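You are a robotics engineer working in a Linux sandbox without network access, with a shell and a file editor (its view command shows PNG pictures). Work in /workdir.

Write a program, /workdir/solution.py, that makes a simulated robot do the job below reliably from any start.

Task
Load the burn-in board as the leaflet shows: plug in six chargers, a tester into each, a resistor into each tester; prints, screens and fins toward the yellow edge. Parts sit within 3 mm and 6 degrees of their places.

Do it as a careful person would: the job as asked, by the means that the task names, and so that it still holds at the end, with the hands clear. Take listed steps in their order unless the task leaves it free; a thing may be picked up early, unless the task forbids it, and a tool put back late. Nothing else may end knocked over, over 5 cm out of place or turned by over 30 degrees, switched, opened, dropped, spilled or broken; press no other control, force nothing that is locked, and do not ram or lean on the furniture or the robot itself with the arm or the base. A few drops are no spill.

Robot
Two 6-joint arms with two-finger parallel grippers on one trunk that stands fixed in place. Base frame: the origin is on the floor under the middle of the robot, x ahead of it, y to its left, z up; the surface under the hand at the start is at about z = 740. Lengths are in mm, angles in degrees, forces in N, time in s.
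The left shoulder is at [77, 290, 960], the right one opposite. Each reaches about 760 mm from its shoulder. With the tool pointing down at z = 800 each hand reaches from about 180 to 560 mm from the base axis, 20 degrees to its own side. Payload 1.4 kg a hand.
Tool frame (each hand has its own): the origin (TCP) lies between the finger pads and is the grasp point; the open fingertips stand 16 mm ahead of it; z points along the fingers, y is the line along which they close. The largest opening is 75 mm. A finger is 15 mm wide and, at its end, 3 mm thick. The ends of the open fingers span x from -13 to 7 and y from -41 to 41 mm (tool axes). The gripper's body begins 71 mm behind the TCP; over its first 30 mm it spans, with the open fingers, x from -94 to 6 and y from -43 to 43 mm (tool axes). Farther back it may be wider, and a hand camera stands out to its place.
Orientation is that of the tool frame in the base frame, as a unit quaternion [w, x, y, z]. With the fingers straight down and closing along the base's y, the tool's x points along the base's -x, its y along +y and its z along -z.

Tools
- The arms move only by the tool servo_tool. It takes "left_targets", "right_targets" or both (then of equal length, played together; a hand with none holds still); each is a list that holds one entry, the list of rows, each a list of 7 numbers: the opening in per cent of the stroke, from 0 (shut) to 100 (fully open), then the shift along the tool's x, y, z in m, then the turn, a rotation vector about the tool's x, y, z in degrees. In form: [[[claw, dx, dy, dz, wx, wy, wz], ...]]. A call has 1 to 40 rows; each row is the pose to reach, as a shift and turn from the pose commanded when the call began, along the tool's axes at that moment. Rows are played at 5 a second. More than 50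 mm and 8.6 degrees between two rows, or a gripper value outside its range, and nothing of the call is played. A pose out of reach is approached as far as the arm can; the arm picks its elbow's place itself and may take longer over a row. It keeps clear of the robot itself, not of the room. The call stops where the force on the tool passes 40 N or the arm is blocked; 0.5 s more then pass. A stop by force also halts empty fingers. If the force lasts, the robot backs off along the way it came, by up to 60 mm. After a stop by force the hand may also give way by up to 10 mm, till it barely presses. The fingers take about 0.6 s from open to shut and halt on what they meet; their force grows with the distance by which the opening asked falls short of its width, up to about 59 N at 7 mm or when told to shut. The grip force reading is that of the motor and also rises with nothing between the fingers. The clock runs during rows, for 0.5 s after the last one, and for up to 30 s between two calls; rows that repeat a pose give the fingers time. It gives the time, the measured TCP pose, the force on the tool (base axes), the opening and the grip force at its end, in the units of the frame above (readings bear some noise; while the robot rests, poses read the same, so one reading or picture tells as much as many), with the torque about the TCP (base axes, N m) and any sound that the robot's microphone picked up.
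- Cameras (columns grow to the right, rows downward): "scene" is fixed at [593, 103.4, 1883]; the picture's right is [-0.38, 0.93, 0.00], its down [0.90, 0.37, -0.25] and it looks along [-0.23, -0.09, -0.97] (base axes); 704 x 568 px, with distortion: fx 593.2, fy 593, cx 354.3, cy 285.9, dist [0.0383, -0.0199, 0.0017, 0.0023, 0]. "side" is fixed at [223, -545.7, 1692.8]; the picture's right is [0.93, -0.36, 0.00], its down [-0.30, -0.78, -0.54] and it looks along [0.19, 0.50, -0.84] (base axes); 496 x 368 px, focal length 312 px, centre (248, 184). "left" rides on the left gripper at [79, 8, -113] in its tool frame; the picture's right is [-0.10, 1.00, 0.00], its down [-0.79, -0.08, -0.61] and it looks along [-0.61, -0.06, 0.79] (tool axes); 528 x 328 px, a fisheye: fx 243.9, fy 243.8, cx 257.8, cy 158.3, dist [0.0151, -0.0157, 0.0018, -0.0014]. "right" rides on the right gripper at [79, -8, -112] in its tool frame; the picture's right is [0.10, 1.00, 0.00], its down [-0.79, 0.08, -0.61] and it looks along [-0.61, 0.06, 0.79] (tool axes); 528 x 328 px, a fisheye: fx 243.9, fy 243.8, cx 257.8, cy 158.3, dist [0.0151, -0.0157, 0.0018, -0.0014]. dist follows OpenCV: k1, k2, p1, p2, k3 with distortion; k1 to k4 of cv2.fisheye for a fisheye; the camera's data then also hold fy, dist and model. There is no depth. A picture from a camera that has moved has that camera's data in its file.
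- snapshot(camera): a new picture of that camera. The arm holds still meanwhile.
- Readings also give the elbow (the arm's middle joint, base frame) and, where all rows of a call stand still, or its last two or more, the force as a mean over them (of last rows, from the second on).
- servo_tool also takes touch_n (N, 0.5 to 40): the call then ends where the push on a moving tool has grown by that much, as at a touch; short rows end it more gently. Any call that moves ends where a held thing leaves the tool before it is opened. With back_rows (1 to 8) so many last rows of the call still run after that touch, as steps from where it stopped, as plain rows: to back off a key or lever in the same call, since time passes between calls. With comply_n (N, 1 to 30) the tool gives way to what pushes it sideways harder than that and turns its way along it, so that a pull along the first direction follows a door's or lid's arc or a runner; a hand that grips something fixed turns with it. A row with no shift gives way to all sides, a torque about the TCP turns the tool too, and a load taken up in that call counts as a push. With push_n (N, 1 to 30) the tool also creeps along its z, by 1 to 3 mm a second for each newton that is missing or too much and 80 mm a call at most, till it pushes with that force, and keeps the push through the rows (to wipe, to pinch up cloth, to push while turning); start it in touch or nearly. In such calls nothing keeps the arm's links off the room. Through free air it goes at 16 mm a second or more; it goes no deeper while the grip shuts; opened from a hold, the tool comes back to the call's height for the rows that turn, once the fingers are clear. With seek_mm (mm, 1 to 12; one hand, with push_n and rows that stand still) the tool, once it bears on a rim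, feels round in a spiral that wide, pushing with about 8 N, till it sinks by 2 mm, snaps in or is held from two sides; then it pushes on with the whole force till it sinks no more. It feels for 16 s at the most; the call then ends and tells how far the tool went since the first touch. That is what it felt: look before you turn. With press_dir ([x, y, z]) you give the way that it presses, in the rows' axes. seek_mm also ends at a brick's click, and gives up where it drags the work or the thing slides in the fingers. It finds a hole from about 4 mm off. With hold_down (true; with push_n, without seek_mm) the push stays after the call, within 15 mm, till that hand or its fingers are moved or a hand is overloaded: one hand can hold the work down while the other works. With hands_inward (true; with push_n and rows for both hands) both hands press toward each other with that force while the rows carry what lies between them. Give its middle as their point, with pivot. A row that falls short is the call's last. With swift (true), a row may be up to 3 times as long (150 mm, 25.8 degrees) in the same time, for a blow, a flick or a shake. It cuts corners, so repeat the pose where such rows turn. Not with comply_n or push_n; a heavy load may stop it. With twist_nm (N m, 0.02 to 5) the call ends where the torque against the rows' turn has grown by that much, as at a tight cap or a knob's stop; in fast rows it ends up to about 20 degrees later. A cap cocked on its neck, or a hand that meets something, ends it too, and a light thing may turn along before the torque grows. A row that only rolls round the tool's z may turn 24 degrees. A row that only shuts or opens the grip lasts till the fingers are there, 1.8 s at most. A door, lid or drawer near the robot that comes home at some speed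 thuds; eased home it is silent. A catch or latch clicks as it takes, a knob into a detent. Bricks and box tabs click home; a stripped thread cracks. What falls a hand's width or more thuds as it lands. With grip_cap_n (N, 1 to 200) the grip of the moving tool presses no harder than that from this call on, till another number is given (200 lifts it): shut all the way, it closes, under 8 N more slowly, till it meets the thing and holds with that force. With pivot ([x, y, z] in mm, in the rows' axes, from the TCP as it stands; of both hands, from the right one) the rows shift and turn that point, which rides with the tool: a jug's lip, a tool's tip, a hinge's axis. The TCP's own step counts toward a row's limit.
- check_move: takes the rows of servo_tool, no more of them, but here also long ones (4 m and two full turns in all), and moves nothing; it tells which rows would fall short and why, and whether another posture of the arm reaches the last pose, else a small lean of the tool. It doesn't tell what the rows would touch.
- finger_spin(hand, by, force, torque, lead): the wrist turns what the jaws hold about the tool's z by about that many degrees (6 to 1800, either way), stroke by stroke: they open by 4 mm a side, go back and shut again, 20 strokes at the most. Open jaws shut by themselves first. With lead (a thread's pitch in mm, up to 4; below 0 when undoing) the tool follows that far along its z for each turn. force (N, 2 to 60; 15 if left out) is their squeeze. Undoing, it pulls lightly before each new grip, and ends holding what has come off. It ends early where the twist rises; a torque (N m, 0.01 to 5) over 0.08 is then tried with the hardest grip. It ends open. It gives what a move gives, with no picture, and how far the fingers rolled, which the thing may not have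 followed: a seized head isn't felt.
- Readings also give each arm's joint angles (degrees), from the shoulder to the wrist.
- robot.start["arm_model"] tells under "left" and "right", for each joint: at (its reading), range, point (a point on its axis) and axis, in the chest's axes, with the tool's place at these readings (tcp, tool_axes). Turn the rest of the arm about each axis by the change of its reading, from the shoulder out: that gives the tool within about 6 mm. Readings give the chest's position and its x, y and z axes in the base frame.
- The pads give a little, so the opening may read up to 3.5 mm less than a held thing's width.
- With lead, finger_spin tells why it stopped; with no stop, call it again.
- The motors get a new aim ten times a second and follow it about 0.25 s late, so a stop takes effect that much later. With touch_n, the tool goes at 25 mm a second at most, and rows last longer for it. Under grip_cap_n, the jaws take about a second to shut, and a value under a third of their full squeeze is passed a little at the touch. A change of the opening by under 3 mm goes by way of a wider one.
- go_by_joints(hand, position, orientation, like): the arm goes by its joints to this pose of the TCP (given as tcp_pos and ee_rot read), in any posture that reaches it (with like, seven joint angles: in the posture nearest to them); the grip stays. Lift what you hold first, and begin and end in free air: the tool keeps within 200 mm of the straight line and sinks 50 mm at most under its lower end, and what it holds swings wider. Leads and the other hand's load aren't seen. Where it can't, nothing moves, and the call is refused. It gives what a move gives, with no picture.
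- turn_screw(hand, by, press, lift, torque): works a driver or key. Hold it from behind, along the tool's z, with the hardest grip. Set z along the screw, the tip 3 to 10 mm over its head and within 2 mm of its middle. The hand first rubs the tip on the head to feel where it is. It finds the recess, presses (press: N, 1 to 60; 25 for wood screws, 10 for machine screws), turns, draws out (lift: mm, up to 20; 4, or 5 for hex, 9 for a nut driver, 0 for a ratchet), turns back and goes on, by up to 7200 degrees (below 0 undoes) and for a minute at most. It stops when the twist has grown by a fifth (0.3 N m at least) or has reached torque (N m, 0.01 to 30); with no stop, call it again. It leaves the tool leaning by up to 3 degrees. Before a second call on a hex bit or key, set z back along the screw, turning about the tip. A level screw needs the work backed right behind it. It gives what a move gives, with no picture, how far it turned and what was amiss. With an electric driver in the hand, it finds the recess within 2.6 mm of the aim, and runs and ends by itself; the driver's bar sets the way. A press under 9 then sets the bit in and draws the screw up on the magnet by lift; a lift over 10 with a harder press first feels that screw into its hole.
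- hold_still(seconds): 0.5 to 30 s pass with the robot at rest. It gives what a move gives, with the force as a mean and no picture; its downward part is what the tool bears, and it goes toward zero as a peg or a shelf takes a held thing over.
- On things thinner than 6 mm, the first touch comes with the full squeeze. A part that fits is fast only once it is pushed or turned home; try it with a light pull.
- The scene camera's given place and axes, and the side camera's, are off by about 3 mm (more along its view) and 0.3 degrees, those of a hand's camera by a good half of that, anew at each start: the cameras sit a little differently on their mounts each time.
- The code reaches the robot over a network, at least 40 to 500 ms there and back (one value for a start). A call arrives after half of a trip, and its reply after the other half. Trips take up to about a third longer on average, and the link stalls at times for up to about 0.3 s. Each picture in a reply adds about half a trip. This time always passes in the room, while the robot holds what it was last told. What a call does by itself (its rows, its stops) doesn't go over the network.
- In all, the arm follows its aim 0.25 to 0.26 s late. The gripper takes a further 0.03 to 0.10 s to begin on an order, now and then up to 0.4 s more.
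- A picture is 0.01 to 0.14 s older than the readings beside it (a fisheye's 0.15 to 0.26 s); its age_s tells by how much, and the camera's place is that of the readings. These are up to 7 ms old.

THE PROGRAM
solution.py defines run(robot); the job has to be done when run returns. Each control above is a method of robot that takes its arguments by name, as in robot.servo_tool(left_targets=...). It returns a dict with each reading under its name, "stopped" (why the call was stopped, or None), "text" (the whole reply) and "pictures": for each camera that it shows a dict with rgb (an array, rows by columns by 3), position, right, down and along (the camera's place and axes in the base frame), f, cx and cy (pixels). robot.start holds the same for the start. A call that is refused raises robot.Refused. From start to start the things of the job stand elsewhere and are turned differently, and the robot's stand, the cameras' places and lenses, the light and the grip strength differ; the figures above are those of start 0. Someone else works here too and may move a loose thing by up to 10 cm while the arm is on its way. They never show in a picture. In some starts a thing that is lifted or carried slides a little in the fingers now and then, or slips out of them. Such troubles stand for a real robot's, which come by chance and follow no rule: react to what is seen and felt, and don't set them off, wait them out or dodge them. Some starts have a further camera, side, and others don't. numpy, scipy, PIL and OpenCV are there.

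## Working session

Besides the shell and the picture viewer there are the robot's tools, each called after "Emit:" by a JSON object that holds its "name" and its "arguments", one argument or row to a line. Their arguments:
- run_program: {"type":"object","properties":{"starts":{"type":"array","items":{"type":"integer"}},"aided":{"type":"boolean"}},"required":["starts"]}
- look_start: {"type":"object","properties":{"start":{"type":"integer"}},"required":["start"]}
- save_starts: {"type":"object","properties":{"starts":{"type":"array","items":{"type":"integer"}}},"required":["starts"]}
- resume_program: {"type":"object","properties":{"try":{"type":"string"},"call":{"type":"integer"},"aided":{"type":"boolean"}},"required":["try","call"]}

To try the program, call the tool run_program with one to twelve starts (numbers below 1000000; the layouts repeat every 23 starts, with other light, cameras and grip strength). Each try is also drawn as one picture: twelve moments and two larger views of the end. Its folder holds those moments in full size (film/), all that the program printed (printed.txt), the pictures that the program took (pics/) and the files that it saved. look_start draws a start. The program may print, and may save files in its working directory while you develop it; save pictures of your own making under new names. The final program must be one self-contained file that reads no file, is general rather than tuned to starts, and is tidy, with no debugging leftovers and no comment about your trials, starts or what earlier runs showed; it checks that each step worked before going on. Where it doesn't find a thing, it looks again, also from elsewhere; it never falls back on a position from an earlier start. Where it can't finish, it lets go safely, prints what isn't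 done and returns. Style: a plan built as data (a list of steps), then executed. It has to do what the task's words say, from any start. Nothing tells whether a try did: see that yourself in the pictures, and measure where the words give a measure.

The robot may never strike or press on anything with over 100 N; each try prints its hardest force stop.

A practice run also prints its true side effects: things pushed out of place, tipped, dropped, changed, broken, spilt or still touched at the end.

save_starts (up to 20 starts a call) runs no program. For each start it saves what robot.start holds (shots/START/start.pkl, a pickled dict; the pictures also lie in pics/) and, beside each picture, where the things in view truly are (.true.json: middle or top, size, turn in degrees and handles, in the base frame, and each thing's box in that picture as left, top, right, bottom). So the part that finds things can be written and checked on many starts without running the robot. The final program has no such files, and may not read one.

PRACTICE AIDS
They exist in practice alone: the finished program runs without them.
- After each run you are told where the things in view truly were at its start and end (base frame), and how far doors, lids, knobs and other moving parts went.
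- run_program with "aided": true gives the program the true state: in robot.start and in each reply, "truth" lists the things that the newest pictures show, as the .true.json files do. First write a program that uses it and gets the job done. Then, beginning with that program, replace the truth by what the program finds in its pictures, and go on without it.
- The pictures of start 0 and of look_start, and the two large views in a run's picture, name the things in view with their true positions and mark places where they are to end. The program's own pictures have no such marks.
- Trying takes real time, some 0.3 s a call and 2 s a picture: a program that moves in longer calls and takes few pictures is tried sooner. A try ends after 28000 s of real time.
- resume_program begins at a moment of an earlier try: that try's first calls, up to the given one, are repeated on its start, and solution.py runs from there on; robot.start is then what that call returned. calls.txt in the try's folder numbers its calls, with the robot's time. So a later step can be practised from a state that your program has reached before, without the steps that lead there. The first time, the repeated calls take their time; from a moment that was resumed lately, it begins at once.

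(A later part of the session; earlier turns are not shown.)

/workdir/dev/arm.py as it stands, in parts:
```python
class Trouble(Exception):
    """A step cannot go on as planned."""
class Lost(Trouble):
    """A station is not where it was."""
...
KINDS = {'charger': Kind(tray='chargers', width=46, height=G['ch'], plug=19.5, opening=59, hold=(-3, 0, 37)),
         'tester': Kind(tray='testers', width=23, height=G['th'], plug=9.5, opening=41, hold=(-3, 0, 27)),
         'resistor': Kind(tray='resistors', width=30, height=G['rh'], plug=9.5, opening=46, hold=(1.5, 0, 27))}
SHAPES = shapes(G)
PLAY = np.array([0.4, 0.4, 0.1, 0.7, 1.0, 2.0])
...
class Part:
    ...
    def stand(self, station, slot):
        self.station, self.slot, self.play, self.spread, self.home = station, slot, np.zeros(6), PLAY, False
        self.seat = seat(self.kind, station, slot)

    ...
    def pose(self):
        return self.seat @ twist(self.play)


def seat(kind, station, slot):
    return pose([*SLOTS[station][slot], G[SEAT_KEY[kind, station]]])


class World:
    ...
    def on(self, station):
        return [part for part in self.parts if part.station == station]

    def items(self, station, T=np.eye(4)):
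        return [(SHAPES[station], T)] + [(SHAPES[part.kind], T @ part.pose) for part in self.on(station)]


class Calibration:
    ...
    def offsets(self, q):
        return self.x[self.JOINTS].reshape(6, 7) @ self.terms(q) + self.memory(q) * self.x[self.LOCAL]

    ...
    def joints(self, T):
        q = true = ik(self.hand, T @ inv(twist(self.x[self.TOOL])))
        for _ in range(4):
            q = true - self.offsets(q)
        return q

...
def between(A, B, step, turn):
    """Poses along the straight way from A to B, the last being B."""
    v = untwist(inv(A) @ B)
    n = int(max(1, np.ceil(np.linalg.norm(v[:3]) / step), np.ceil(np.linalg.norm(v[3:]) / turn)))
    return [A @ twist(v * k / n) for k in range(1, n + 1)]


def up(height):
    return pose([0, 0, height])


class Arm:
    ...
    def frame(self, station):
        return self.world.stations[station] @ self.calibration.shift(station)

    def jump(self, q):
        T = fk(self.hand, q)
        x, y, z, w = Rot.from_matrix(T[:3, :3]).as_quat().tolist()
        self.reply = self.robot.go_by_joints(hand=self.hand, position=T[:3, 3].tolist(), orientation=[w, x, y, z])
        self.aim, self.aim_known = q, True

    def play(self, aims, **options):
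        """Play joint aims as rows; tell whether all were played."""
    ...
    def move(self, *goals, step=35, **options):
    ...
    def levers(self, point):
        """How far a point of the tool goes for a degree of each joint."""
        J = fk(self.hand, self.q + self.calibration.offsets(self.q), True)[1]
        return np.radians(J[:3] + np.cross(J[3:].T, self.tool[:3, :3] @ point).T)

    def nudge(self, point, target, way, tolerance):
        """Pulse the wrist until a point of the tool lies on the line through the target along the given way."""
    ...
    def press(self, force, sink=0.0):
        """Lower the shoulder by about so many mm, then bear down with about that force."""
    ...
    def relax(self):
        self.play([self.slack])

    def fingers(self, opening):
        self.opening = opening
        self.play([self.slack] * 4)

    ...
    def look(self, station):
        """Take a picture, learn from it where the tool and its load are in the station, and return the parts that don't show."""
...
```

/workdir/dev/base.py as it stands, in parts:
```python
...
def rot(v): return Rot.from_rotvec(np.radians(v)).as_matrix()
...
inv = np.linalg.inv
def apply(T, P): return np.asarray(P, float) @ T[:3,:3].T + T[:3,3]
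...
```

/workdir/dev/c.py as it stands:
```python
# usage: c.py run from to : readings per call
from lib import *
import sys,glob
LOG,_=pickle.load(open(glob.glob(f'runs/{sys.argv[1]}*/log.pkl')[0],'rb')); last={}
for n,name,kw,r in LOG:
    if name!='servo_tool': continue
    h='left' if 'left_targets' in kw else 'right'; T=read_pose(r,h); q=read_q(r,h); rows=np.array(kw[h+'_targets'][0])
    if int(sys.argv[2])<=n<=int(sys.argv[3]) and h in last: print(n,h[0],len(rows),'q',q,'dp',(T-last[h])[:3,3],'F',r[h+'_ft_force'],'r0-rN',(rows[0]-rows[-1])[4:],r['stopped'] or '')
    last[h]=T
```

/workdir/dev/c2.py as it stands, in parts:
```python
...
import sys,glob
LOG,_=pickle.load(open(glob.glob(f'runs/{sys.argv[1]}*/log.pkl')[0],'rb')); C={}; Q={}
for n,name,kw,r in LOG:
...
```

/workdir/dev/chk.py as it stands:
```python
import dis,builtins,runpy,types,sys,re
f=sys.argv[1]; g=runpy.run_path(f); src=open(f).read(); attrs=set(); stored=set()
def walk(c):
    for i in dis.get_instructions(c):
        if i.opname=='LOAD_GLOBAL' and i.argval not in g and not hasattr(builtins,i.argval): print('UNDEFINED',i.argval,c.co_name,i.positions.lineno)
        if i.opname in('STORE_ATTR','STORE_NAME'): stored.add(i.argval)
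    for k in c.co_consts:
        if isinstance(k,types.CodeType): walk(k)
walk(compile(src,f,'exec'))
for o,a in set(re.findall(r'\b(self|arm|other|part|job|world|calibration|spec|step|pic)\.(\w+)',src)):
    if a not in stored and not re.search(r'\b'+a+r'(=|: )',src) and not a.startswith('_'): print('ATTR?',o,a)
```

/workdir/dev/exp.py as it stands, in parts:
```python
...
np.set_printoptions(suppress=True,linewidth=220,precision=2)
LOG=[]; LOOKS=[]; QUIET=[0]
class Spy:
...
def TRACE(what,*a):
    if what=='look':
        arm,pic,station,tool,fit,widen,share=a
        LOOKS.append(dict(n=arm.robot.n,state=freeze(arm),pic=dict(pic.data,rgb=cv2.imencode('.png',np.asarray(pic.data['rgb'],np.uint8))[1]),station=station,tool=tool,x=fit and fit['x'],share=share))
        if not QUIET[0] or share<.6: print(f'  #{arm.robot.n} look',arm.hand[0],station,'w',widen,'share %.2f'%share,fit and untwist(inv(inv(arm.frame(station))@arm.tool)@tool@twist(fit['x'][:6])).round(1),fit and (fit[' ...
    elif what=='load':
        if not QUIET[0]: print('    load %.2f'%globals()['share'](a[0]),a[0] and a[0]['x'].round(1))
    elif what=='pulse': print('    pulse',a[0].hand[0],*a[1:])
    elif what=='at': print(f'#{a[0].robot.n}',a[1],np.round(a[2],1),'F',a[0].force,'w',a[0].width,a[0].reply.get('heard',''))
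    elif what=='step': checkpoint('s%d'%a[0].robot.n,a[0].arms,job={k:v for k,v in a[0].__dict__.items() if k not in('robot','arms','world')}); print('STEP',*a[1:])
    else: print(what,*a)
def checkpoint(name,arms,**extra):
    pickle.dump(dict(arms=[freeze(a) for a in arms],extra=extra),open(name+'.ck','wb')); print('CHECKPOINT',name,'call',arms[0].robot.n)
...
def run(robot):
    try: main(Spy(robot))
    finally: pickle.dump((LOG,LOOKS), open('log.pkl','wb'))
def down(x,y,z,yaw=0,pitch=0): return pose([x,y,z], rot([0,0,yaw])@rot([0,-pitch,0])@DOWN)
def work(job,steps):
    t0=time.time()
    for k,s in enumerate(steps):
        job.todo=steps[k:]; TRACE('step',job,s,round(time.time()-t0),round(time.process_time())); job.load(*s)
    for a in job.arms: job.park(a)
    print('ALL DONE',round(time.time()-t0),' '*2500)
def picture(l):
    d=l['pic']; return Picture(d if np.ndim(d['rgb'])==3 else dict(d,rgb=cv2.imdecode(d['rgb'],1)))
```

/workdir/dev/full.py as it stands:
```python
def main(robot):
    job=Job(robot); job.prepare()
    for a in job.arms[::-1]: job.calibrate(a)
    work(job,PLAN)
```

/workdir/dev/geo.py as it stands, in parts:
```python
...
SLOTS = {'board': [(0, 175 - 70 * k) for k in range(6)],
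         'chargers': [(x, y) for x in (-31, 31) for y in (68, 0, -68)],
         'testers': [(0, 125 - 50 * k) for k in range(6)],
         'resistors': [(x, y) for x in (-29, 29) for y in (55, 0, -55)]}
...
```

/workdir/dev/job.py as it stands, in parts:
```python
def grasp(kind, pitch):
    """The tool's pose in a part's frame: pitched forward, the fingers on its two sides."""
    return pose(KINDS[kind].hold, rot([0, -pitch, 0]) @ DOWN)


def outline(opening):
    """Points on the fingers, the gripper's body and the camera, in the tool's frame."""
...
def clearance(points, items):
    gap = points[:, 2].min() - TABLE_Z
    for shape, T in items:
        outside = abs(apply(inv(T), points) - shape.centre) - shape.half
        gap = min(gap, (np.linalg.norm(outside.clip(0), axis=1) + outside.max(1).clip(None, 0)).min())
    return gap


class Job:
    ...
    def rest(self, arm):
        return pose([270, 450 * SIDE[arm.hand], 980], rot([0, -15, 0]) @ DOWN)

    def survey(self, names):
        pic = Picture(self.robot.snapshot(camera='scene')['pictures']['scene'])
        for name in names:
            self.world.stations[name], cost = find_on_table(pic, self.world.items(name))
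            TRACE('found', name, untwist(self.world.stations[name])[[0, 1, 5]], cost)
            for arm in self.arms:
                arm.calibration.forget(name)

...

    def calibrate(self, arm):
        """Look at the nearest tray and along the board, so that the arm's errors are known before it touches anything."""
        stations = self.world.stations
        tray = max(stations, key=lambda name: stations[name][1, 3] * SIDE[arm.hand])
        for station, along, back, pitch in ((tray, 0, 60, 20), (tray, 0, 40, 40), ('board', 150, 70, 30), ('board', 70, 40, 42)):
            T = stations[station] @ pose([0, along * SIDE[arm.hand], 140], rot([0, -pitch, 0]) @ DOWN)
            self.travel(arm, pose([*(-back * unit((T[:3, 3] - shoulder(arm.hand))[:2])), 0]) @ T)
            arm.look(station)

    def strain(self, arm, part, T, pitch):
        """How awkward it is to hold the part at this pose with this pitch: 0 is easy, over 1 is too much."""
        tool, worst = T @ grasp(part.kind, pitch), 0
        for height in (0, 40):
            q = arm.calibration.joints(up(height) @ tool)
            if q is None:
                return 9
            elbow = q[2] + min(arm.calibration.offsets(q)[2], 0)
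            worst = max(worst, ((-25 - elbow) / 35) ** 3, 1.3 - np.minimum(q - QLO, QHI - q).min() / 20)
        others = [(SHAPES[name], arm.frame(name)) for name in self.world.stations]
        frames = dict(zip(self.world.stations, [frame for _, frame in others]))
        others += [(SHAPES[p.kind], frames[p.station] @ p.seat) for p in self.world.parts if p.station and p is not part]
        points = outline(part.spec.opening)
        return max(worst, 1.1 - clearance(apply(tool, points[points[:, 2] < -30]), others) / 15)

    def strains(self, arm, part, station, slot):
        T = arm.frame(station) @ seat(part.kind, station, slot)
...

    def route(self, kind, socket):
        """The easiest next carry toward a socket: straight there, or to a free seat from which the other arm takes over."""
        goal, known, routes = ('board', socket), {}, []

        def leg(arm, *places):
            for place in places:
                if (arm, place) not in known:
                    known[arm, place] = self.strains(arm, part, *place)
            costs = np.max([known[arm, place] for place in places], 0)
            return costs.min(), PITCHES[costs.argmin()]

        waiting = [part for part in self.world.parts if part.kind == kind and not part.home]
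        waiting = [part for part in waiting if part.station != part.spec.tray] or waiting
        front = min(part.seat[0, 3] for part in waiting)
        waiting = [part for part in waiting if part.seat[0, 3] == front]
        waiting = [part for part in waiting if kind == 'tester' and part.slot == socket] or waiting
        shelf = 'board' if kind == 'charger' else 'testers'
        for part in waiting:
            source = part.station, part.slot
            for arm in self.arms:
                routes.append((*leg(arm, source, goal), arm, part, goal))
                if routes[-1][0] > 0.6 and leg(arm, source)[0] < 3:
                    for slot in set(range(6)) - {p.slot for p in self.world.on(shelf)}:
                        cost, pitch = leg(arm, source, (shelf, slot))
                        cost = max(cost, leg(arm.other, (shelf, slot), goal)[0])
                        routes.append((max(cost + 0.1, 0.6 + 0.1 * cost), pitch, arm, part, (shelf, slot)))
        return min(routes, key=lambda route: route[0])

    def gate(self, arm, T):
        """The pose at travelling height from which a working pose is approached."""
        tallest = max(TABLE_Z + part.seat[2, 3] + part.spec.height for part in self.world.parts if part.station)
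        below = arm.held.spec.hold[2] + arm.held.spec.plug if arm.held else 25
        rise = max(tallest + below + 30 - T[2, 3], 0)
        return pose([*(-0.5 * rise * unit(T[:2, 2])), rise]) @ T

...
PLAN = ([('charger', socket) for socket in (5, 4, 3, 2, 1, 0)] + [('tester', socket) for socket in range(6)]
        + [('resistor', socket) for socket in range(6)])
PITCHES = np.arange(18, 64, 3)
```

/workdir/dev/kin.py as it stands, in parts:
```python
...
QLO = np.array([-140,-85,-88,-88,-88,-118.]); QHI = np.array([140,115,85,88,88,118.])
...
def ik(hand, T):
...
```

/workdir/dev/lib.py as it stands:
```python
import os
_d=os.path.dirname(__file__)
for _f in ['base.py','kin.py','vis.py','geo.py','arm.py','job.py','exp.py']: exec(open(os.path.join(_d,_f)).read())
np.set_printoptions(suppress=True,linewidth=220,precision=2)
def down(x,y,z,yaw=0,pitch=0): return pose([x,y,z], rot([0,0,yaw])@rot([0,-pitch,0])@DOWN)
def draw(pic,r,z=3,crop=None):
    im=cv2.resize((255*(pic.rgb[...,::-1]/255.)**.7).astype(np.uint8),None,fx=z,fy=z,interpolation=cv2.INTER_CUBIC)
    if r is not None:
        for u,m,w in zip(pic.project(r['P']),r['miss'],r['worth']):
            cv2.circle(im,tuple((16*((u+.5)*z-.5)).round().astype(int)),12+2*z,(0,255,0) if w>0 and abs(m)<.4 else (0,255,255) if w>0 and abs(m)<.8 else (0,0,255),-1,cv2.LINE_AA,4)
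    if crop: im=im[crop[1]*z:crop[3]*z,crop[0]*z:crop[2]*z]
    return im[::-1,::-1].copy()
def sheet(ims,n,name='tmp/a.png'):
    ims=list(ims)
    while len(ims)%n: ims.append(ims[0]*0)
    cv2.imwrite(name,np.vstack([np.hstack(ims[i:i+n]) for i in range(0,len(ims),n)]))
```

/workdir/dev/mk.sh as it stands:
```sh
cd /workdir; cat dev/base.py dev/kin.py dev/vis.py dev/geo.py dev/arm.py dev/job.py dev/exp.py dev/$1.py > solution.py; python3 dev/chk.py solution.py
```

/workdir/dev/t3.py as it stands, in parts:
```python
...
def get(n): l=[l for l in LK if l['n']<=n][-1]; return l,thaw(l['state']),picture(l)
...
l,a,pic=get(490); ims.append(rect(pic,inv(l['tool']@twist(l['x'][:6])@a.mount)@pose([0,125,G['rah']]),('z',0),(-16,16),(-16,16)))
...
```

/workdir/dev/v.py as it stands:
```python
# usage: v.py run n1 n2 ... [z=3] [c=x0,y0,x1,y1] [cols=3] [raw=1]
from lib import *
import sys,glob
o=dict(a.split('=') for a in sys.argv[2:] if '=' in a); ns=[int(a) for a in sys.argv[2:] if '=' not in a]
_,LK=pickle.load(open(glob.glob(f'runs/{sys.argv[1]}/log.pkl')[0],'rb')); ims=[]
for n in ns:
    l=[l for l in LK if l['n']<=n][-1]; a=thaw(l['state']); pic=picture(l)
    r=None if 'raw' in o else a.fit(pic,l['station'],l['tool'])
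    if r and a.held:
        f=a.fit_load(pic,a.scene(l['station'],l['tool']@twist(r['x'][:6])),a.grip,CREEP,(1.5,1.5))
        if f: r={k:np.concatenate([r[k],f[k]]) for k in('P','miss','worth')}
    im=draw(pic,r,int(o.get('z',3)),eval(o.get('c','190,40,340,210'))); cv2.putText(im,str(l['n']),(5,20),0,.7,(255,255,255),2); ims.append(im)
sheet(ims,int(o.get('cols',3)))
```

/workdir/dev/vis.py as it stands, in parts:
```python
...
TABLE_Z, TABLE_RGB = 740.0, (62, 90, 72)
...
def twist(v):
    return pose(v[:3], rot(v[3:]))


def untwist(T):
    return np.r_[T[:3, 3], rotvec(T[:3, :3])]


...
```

```bash
cd /workdir; python3 - <<'E'
s=open('dev/job.py').read()
i=s.index("    def calibrate(self, arm):"); j=s.index("    def route(self")
s=s[:i]+'''    def calibrate(self, arm):
        """Look at the nearest tray and along the board, so that the arm's errors are known before it touches anything."""
        kind, slots = ('charger', (0, 2)) if arm.hand == 'left' else ('resistor', (5, 3))
        part = self.world.on(KINDS[kind].tray)[1]
        for station, slot, pitch in ((part.station, 1, 20), (part.station, 1, 42), ('board', slots[0], 28), ('board', slots[1], 44)):
            T = up(35) @ arm.frame(station) @ seat(kind if station != 'board' else 'charger', station, slot)
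            pitch = PITCHES[self.strains(arm, part, T, pitch).argmin()]
            self.travel(arm, self.gate(arm, T @ grasp(kind, pitch), 45))
            arm.look(station)

    def obstacles(self, arm, but=None):
        frames = {name: arm.frame(name) for name in self.world.stations}
        return ([(SHAPES[name], T) for name, T in frames.items()]
                + [(SHAPES[p.kind], frames[p.station] @ p.seat) for p in self.world.parts if p.station and p is not but])

    def strains(self, arm, part, T, liked=30):
        """How awkward it is to hold a part at this pose with each pitch: 0 is easy, over 1 is too much."""
        points, obstacles, costs = outline(part.spec.opening), self.obstacles(arm, part), []
        for pitch in PITCHES:
            tool = T @ grasp(part.kind, pitch)
            gap = clearance(apply(tool, points[points[:, 2] < -30]), obstacles)
            costs.append(max(arm.strain(tool), arm.strain(up(40) @ tool), 1.1 - gap / 15) + ((pitch - liked) / 40) ** 2)
        return np.array(costs)

'''+s[j:]
s=s.replace("self.strains(arm, part, *place)","self.strains(arm, part, arm.frame(place[0]) @ seat(kind, *place))")
s=s.replace("part.kind == kind and not part.home]","part.kind == kind and part.station and not part.home]\n        if not waiting:\n            raise Trouble(f'no {kind} is left')")
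s=s.replace("leg(arm, source)[0] < 3","leg(arm, source)[0] < 2.5")
i=s.index("    def gate(self"); j=s.index("PLAN =")
s=s[:i]+'''    def gate(self, arm, T, margin=30):
        """The easiest pose at travelling height from which the hand points at what lies under a working pose."""
        tallest = max(TABLE_Z + part.seat[2, 3] + part.spec.height for part in self.world.parts if part.station)
        below = arm.held.spec.hold[2] + arm.held.spec.plug if arm.held else 25
        rise = tallest + below + margin - T[2, 3]
        if rise < 10:
            return up(max(rise, 0)) @ T
        points, obstacles, gates = outline(arm.width), self.obstacles(arm), []
        for lean in range(-48, 41, 8):
            R = T[:3, :3] @ rot([0, lean, 0])
            if R[2, 2] < -0.45 and R[2, 0] < -0.1:
                gate = pose(T[:3, 3] - [0, 0, 30] + R[:, 2] * (rise + 30) / R[2, 2], R)
                gap = clearance(np.vstack([apply(way, points) for way in between(T, gate, 25, 90)]), obstacles)
                gates.append((arm.strain(gate) + max(1 - gap / 15, 0) + (lean / 70) ** 2, gate))
        return min(gates, key=lambda gate: gate[0])[1]

    def travel(self, arm, goal):
        self.park(arm.other)
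        self.fly(arm, goal)

    def fly(self, arm, goal):
        arm.move(self.gate(arm, arm.tool), goal)
        if not arm.aim_known:
            arm.jump(arm.aim)

    def park(self, arm):
        if np.linalg.norm((arm.tool - self.rest(arm))[:3, 3]) > 70:
            self.fly(arm, self.rest(arm))

    def approach(self, arm, station, goal):
        """Come down to a pose over a station, looking on the way that all is where it should be."""
        self.travel(arm, self.gate(arm, goal()))
        for legs in range(len(between(arm.tool, goal(), 130, 90)), -1, -1):
            if arm.look(station):
                raise Lost(station)
            if legs:
                arm.move(arm.tool @ twist(untwist(inv(arm.tool) @ goal()) / legs))

    def pick(self, arm, part, pitch):
        station = part.station

        def goal():
            return arm.frame(station) @ part.pose @ grasp(part.kind, pitch)

        def miss():
            return untwist(inv(arm.frame(station) @ part.pose @ pose(part.spec.hold)) @ arm.tool @ inv(grasp(part.kind, pitch)) @ pose(part.spec.hold))

        arm.opening = part.spec.opening
        self.approach(arm, station, lambda: up(42) @ goal())
        TRACE('at', arm, 'above', miss())
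        if np.linalg.norm(miss()[:2]) > 7 or abs(miss()[3:]).max() > 3:
            arm.move(up(42) @ goal())
            arm.look(station)
        arm.nudge(np.zeros(3), goal()[:3, 3], [0, 0, 1], 3.5)
        arm.move(goal(), step=12)
        if part in arm.look(station) or np.linalg.norm(miss()[:2]) > 9:
            raise Lost(station)
        TRACE('at', arm, 'down', miss())
        if abs(miss()[2]) > 3.5:
            arm.move(goal())
        arm.nudge(np.zeros(3), goal()[:3, 3], [0, 0, 1], 1.2)
        arm.fingers(0)
        if not -5 < arm.width - part.spec.width < 2:
            raise Lost(station)
        arm.look(station)
        TRACE('at', arm, 'shut', miss())
        arm.grip = arm.load = inv(arm.tool) @ arm.frame(station) @ part.pose
        arm.held, part.station = part, None
        arm.move(up(part.spec.plug + 25) @ arm.tool, step=9)

    def plug(self, arm, station, slot, home):
        part = arm.held
        tip = np.array([0, 0, -part.spec.plug])

        def goal():
            below = [p for p in self.world.on(station) if p.slot == slot]
            return arm.frame(station) @ (below[-1].pose @ up(below[-1].spec.height) if below else seat(part.kind, station, slot))

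        def hover(gap):
            way = arm.levers(apply(arm.load, tip))[:, 1]
            return pose(way * gap / way[2]) @ goal() @ up(part.spec.plug) @ inv(arm.load)

        def miss():
            return untwist(inv(goal()) @ arm.tool @ arm.load @ pose(tip))

        self.approach(arm, station, lambda: up(18) @ hover(6))
        arm.snapped = False
        for aim in (0, 0, 0.8, -0.8, 0, 1.5, -1.5, 0):
            for _ in range(5):
                off = miss()
                if not 1.5 < off[2] < 11 or np.linalg.norm(off[:2]) > 8 or abs(off[3:]).max() > 2.5:
                    arm.move(*[up(10) @ hover(6)] * int(off[2] < 11), hover(6), step=5)
                    TRACE('at', arm, 'near', miss())
                way = arm.levers(apply(arm.load, tip))[:, 1]
                target = apply(goal(), [aim, 0, 0])
                arm.nudge(apply(arm.load, tip), target, way, 0.45)
                arm.look(station)
                gap = apply(arm.tool @ arm.load, tip) - apply(goal(), [aim, 0, 0])
                TRACE('at', arm, 'hover', np.r_[(gap - way * gap[2] / way[2])[:2], miss()[2:]])
                if np.linalg.norm(gap - way * gap[2] / way[2]) < 0.7 and abs(miss()[3:]).max() < 3:
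                    break
            arm.press(5, max(gap[2], 0) + 2)
            arm.look(station)
            TRACE('at', arm, 'landed', miss())
            if miss()[2] < -4.5 or np.linalg.norm(miss()[:2]) < 2:
                for force in (14, 21, 25, 28) if home else ():
                    if arm.snapped or force > 21 and miss()[2] > -4:
                        break
                    arm.press(force)
                    TRACE('at', arm, f'press {force}', miss())
                arm.relax()
                arm.look(station)
                TRACE('at', arm, 'seated', miss() - np.r_[tip, 0, 0, 0])
                if arm.snapped or miss()[2] < (0.8 - part.spec.plug if home else -3.5):
                    break
            TRACE('AGAIN')
            arm.move(up(12 - min(miss()[2], 0)) @ arm.tool, step=6)
        else:
            raise Trouble(f'the {part.kind} does not enter')
        proud = miss()[2] + part.spec.plug
        arm.fingers(part.spec.opening - 2)
        part.stand(station, slot)
        arm.held, part.home = None, home
        part.play[2], part.spread = proud, PLAY + [0, 0, 10, 0, 0, 0]
        arm.move(up(42) @ arm.tool, step=12)
        arm.look(station)
        TRACE('play', part.play, 'snapped' if arm.snapped else 'NO SNAP' * home)
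        if part.play[2] > 1.5:
            part.seat = part.seat @ up(part.play[2])
        part.play[2], part.spread = 0, PLAY

    def find_again(self, arm, station):
        TRACE('LOST', station)
        if not arm.held and arm.width < 50:
            arm.fingers(max(arm.opening, arm.width + 14))
        arm.move(up(45) @ arm.tool, step=12)
        self.park(arm)
        self.survey([name for name in SLOTS if name != 'board'])

    def load(self, kind, socket):
        if len([p for p in self.world.on('board') if p.slot == socket and p.home]) != list(KINDS).index(kind):
            raise Trouble(f'nothing to plug the {kind} into')
        arm = self.arms[0]
        for attempt in range(6):
            try:
                if not arm.held:
                    cost, pitch, arm, part, place = self.route(kind, socket)
                    TRACE('route', round(cost, 2), pitch, arm.hand, part.station, part.slot, place)
                    self.pick(arm, part, pitch)
                self.plug(arm, *place, place == ('board', socket))
            except Lost as lost:
                self.find_again(arm, *lost.args)
            except Dropped:
                TRACE('dropped', self, arm)
                arm.held = None
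            if part.home:
                return
        raise Trouble('too many attempts')


'''+s[j:]
open('dev/job.py','w').write(s)

s=open('dev/exp.py').read()
s=s.replace("""    else: print(what,*a)
def checkpoint""","""    elif what=='heard':
        if a[0].reply.get('heard') and 'snap' not in str(a[0].reply['heard']): print(f'#{a[0].robot.n} HEARD',a[0].reply['heard'])
    elif what=='dropped':
        job,arm=a; print('DROPPED',arm.hand,arm.held.kind,arm.tool[:3,3]); checkpoint('d%d'%arm.robot.n,job.arms,job=dict(todo=job.todo)); arm.picture(); job.park(arm); job.robot.snapshot(camera='scene')
    else: print(what,*a)
def checkpoint""")
s=s.replace("""round(time.process_time())); job.load(*s)
""","""round(time.process_time()))
        try: job.load(*s)
        except Trouble as t:
            print('TROUBLE',s,repr(t))
            if any(a.held for a in job.arms): raise
""")
open('dev/exp.py','w').write(s)
E
sh dev/mk.sh full; cat dev/p1.py; cat dev/t3.py | head -20
```

```text
ATTR? arm strain
ATTR? pic get
from lib import *
import re,types,sys
for line in open('tmp/lay.txt'):
    s=int(line.split()[0]); v=re.findall(r'(-?\d+), *(-?\d+), *(-?\d+)',line)
    job=Job(types.SimpleNamespace(start=pickle.load(open('shots/0/start.pkl','rb'))))
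    for k,p in zip(SLOTS,v): job.world.stations[k]=pose([int(p[0]),int(p[1]),740],rot([0,0,int(p[2])]))
    t=time.time(); st=job.plan()
    print(s,re.findall(r'e\d\d+',line),'%.0fs'%(time.time()-t),' '.join(f"{h[0].upper()}{i%6}>{p[0][0]}{p[1]}:{c[1]}"+(f"({c[0]:.1f})" if c[0]>.5 else '') for h,i,p,home,c in st))
from lib import *
from t2 import rect
_,LK=pickle.load(open('runs/015_start1/log.pkl','rb')); ims=[]
def get(n): l=[l for l in LK if l['n']<=n][-1]; return l,thaw(l['state']),picture(l)
for kind in (0,1,2):
    c=[l for l in LK if l['state']['held'] is not None and l['state']['held']//6==kind and l['station']=='board']
    ns=sorted({l['n'] for l in c})
    for n in ns[1:3]:
        l,a,pic=get(n); ims.append(rect(pic,inv(a.mount)@a.load,('x',-2.25 if kind else 0),(-16,16),(-24,8)))
l,a,pic=get(490); ims.append(rect(pic,inv(l['tool']@twist(l['x'][:6])@a.mount)@pose([0,125,G['rah']]),('z',0),(-16,16),(-16,16)))
l=[l for l in LK if l['station']=='chargers' and l['state']['parts'][1]['station']=='board'][1]; a=thaw(l['state']); pic=picture(l)
ims.append(rect(pic,inv(l['tool']@twist(l['x'][:6])@a.mount)@pose([-31,0,G['cth']]),('z',0),(-16,16),(-16,16)))
sheet(ims,4)
```

```bash
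cd /workdir; python3 - <<'E'
s=open('dev/arm.py').read()
s=s.replace('''    def jump(self, q):''','''    def strain(self, T):
        """How near a pose is to the ends of the arm's reach and joints: 0 is easy, over 1 is too near."""
        q = self.calibration.joints(T)
        elbow = q[2] + min(self.calibration.offsets(q)[2], 0)
        return max(0, ((-25 - elbow) / 35) ** 3, 1.3 - np.minimum(q - QLO, QHI - q).min() / 20)

    def jump(self, q):''')
open('dev/arm.py','w').write(s)
E
cat > dev/p1.py <<'E'
# kinematic dry run over layouts
from lib import *
import lib,re,types,sys
lib.TRACE=lambda *a: ROUTES.append(a[1:]) if a[0]=='route' else None
class A(Arm):
    q=property(lambda s:s.aim); width=property(lambda s:s.held.spec.width if s.held else s.opening)
    def look(s,station): 
        v=apply(inv(s.tool@s.mount),TARGET[0]); VIEW.append(np.degrees(np.arctan2(v[1],v[2]))); return []
    def jump(s,q): s.aim=q; s.aim_known=True
    def move(s,*goals,step=35,check=True):
        T=s.tool
        for g in goals:
            for T in between(T,g,20,5):
                s.aim=s.calibration.joints(T); pts=outline(s.width)
                if s.held: pts=np.vstack([pts]+[apply(s.load,c.corners) for c in SHAPES[s.held.kind].solids])
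                if check: W.append((s.strain(T),clearance(apply(T,pts),job.obstacles(s)),STEP))
class J(Job):
    def pick(j,arm,part,pitch):
        arm.opening=part.spec.opening; g=arm.frame(part.station)@part.pose@grasp(part.kind,pitch); TARGET[0]=(arm.frame(part.station)@part.pose)[:3,3]
        j.approach(arm,part.station,lambda:up(42)@g); arm.move(g,check=False); arm.held=part; part.station=None; arm.load=inv(grasp(part.kind,pitch)); arm.move(up(part.spec.plug+25)@g,check=False)
    def plug(j,arm,station,slot,home):
        part=arm.held; g=arm.frame(station)@seat(part.kind,station,slot); TARGET[0]=g[:3,3]; g=g@inv(arm.load)
        j.approach(arm,station,lambda:up(24+part.spec.plug)@g); arm.move(g,check=False); part.stand(station,slot); arm.held=None; part.home=home; arm.move(up(42)@g,check=False)
rng=np.random.default_rng(1)
for line in open('tmp/lay_all.txt').readlines()[:23]:
    s=int(line.split()[0]); v=re.findall(r'(-?\d+), *(-?\d+), *(-?\d+)',line)
    if sys.argv[2:] and str(s) not in sys.argv[2:]: continue
    lib.Arm=A; job=J(types.SimpleNamespace(start=pickle.load(open('shots/0/start.pkl','rb')))); W=[];ROUTES=[];VIEW=[];TARGET=[np.zeros(3)]
    for k,p in zip(SLOTS,v): job.world.stations[k]=pose([int(p[0]),int(p[1]),740],rot([0,0,int(p[2])]))
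    t=time.time(); STEP='cal'
    for a in job.arms: a.jump(ik(a.hand,job.rest(a)))
    for a in job.arms[::-1]: job.calibrate(a)
    VIEW=[]
    for STEP in PLAN: job.load(*STEP)
    print(s,'%.0fs'%(time.time()-t),'strain %.1f %s'%max(W)[::2],'gap %.0f %s'%min(w[1:] for w in W),'view %.0f'%min(VIEW),' '.join(f"{h[0].upper()}{st[0]}{i}>{p[0][0]}{p[1]}:{pi}"+(f"({c:.1f})" if c>.7 else '') for c,pi,h,st,i,p in ROUTES if c>.5 or sys.argv[1]=='v'),flush=True)
E
sh dev/mk.sh full; python3 dev/p1.py q
```

```text
ATTR? pic get
0 11s strain 0.1 ('charger', 4) gap 14 ('tester', 5) view -32 Lc0>b2:42 Lc1>b2:42 Rr0>t0:42 Rr1>t0:42
1 9s strain 0.4 ('resistor', 2) gap 14 ('tester', 5) view -31 Lc1>b2:45 Lc2>b2:45 Lc0>b2:42 Rr0>t0:42 Rr1>t0:42
2 11s strain 0.4 ('resistor', 5) gap 14 ('tester', 5) view -32 Lc0>b2:42 Lc1>b2:42 Rr0>t0:42 Rr1>t0:42 Rr5>b5:60(0.9)Traceback (most recent call last):
  File "/workdir/dev/p1.py", line 35, in <module>
    print(s,'%.0fs'%(time.time()-t),'strain %.1f %s'%max(W)[::2],'gap %.0f %s'%min(w[1:] for w in W),'view %.0f'%min(VIEW),' '.join(f"{h[0].upper()}{st[0]}{i}>{p[0][0]}{p[1]}:{pi}"+(f"({c:.1f})" if c>.7 else '') for c,pi,h,st,i,p in ROUTES if c>.5 or sys.argv[1]=='v'),flush=True)
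                                                     ~~~^^^
TypeError: '>' not supported between instances of 'tuple' and 'str'
```

```bash
cd /workdir; sed -i "s/STEP='cal'/STEP=('cal',0)/" dev/p1.py; (python3 dev/p1.py q 3 4 5 6 7 8 9 10 11 12 & python3 dev/p1.py q 13 14 15 16 17 18 19 20 21 22; wait) | sort -n
```

```text
3 12s strain 0.1 ('tester', 2) gap 14 ('tester', 5) view -33 Lc0>b2:45 Lc1>b2:45 Lc2>b3:57 Rr0>t0:42 Rr1>t0:42
4 10s strain 0.3 ('resistor', 2) gap 14 ('tester', 5) view -31 Lc0>b1:39 Lc1>b1:39 Lc2>b1:39 Rr0>t1:42 Rr2>b1:51
5 13s strain 0.3 ('resistor', 1) gap 14 ('tester', 5) view -31 Lc0>b2:45 Lc1>b2:45 Lc2>b2:45 Rr0>t0:42 Rr1>t0:42
6 11s strain 0.3 ('resistor', 2) gap 14 ('tester', 5) view -32 Lc0>b2:42 Lc1>b2:42 Rr0>t0:39 Rr2>t0:39 Rr1>b2:45
7 12s strain 0.1 ('resistor', 1) gap 14 ('tester', 5) view -32 Lc0>b2:42 Lc1>b2:42 Rr1>t1:42 Rr0>t1:36
8 12s strain 0.1 ('resistor', 2) gap 14 ('tester', 5) view -31 Lc0>b2:42 Lc1>b2:42 Rr0>t2:42 Rr1>t2:42
9 11s strain 0.1 ('tester', 2) gap 14 ('tester', 5) view -31 Lc0>b2:42 Lc1>b2:42 Lc2>b2:42 Rr0>t0:42 Rr1>t0:42
10 10s strain 0.2 ('charger', 3) gap 14 ('tester', 5) view -31 Lc0>b2:42 Lc1>b2:42 Rr0>t1:42 Rr1>t1:42
11 10s strain 0.1 ('charger', 3) gap 14 ('tester', 5) view -32 Lc0>b3:45 Lc1>b3:45 Rr0>t1:42 Rr1>t1:42 Rr2>b2:57
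12 10s strain 0.6 ('resistor', 1) gap 14 ('tester', 5) view -31 Lc0>b2:42 Lc1>b2:42 Lc2>b3:51 Rr0>t3:42 Rr1>t2:42
13 11s strain 0.1 ('charger', 3) gap 14 ('tester', 5) view -31 Lc0>b2:42 Lc1>b2:42 Rr0>t1:42 Rr1>t1:42
14 10s strain 0.1 ('resistor', 1) gap 14 ('tester', 5) view -32 Lc0>b2:45 Lc1>b2:45 Rr0>t1:42 Rr1>t0:42
15 11s strain 0.1 ('resistor', 2) gap 14 ('tester', 5) view -32 Lc0>b2:42 Lc1>b2:42 Rr0>t3:42 Rr1>t2:42
16 11s strain 0.2 ('resistor', 2) gap 14 ('tester', 5) view -32 Rc2>b5:57 Lc1>b2:45 Lc0>b2:45 Rr1>t2:42 Rr0>t1:39
17 11s strain 0.3 ('resistor', 1) gap 14 ('tester', 5) view -33 Lc0>b2:45 Lc1>b2:45 Lc2>b3:57 Rr0>t1:42 Rr1>t0:39
18 11s strain 0.3 ('resistor', 2) gap 14 ('tester', 5) view -32 Lc0>b2:42 Lc1>b2:42 Rr0>t0:42 Rr1>t0:42
19 11s strain 0.1 ('charger', 3) gap 14 ('tester', 5) view -31 Lc0>b2:45 Lc1>b2:45 Lc2>b2:45 Rr0>t0:42 Rr1>t0:42
20 11s strain 3.0 ('resistor', 2) gap 15 ('tester', 0) view -32 Lc0>b3:54(1.2) Lc1>b3:54(1.2) Lc2>b3:54(1.1) Rr0>t3:42 Rr1>t3:42 Rr2>t2:45 Rr3>b3:57
21 11s strain 0.4 ('resistor', 2) gap 14 ('tester', 0) view -31 Lc0>b2:42 Lc1>b2:42 Rr0>t1:42 Rr1>t1:42
22 11s strain 0.2 ('charger', 3) gap 14 ('tester', 5) view -31 Lc0>b2:42 Lc1>b2:42 Lc2>b2:39 Rr1>t0:42 Rr0>t1:30
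```

```bash
cd /workdir; ls runs/015_start1 runs/015_start1/pics | head -50; ls runs/015_start1/pics | wc -l; head -20 runs/015_start1/calls.txt; du -sh runs runs/015_start1; df -h . | tail -1; free -m; python3 - <<'E'
import sys; sys.path.insert(0,'dev')
from lib import *
L,K=pickle.load(open('runs/015_start1/log.pkl','rb'))
print([k['n'] for k in K][:20], len(set(k['n'] for k in K)))
E
```

```text
runs/015_start1:
calls.txt
film
film.png
log.pkl
pics
printed.txt
s149.ck
s183.ck
s218.ck
s22.ck
s251.ck
s282.ck
s313.ck
s344.ck
s375.ck
s404.ck
s433.ck
s466.ck
s572.ck
s638.ck
s87.ck
solution.py

runs/015_start1/pics:
000_left.json
000_left.png
000_right.json
000_right.png
000_scene.json
000_scene.png
000_side.json
000_side.png
002_left.json
002_left.png
004_right.json
004_right.png
005_scene.json
005_scene.png
008_right.json
008_right.png
010_right.json
010_right.png
013_right.json
013_right.png
015_right.json
015_right.png
019_left.json
019_left.png
022_left.json
442
1 1.4 s go_by_joints
2 1.6 s snapshot
3 2.6 s go_by_joints
4 2.8 s snapshot
5 3.0 s snapshot
6 9.2 s servo_tool
7 9.3 s snapshot
8 11.5 s servo_tool
9 11.7 s snapshot
10 14.6 s servo_tool
11 14.8 s snapshot
12 17.0 s servo_tool
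13 17.1 s snapshot
14 21.5 s servo_tool
15 24.1 s servo_tool
16 24.2 s snapshot
17 26.8 s servo_tool
18 26.9 s snapshot
19 30.3 s servo_tool
20 30.5 s snapshot
863M	runs
/dev/vda        252G  2.4G   79G   3% /
               total        used        free      shared  buff/cache   available
Mem:            3984         337        3674          13         193        3646
Swap:              0           0           0
[7, 9, 11, 13, 16, 18, 20, 22, 24, 26, 29, 31, 34, 36, 42, 44, 46, 49, 52, 54] 214
```

```bash
cd /workdir; python3 - <<'E'
s=open('dev/exp.py').read()
s=s.replace("LOG=[]; LOOKS=[]; QUIET=[0]","""class Stream:
    def __init__(s,name): s.name=name
    def append(s,x):
        with open(s.name,'ab') as f: pickle.dump(x,f)
def stream(run,name):
    out=[]
    with open(f'/workdir/runs/{run}/{name}.pkl','rb') as f:
        try:
            while 1: out.append(pickle.load(f))
        except EOFError: return out
LOG=Stream('log.pkl'); LOOKS=Stream('looks.pkl'); QUIET=[0]""")
s=s.replace("""    try: main(Spy(robot))
    finally: pickle.dump((LOG,LOOKS), open('log.pkl','wb'))
""","""    main(Spy(robot))
""")
open('dev/exp.py','w').write(s)
s=open('dev/v.py').read()
s=s.replace("_,LK=pickle.load(open(glob.glob(f'runs/{sys.argv[1]}/log.pkl')[0],'rb'))","LK=stream(sys.argv[1],'looks')")
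open('dev/v.py','w').write(s)
s=open('dev/c.py').read()
s=s.replace("LOG,_=pickle.load(open(glob.glob(f'runs/{sys.argv[1]}*/log.pkl')[0],'rb'))","LOG=stream(sys.argv[1],'log')")
open('dev/c.py','w').write(s)
E
cat dev/c2.py; sh dev/mk.sh full
```

```text
# usage: c2.py run from to : command minus reading per call
from lib import *
import sys,glob
LOG,_=pickle.load(open(glob.glob(f'runs/{sys.argv[1]}*/log.pkl')[0],'rb')); C={}; Q={}
for n,name,kw,r in LOG:
    if name=='go_by_joints':
        w,x,y,z=kw['orientation']; C[kw['hand']]=pose(kw['position'],Rot.from_quat([x,y,z,w]).as_matrix()); Q[kw['hand']]=ik(kw['hand'],read_pose(r,kw['hand']))
    if name!='servo_tool': continue
    h='left' if 'left_targets' in kw else 'right'; T=read_pose(r,h); q=ik(h,T); rows=np.array(kw[h+'_targets'][0])
    C[h]=C[h]@twist(rows[-1,1:]*[1000,1000,1000,1,1,1])
    if r['stopped']: C[h]=T
    if int(sys.argv[2])<=n<=int(sys.argv[3]): print(n,h[0],len(rows),'dq',q-Q[h],'cmd-q',ik(h,C[h])-q,'q-rq',(q-read_q(r,h)).round(1),r['stopped'] or '')
    Q[h]=q
ATTR? pic get
```

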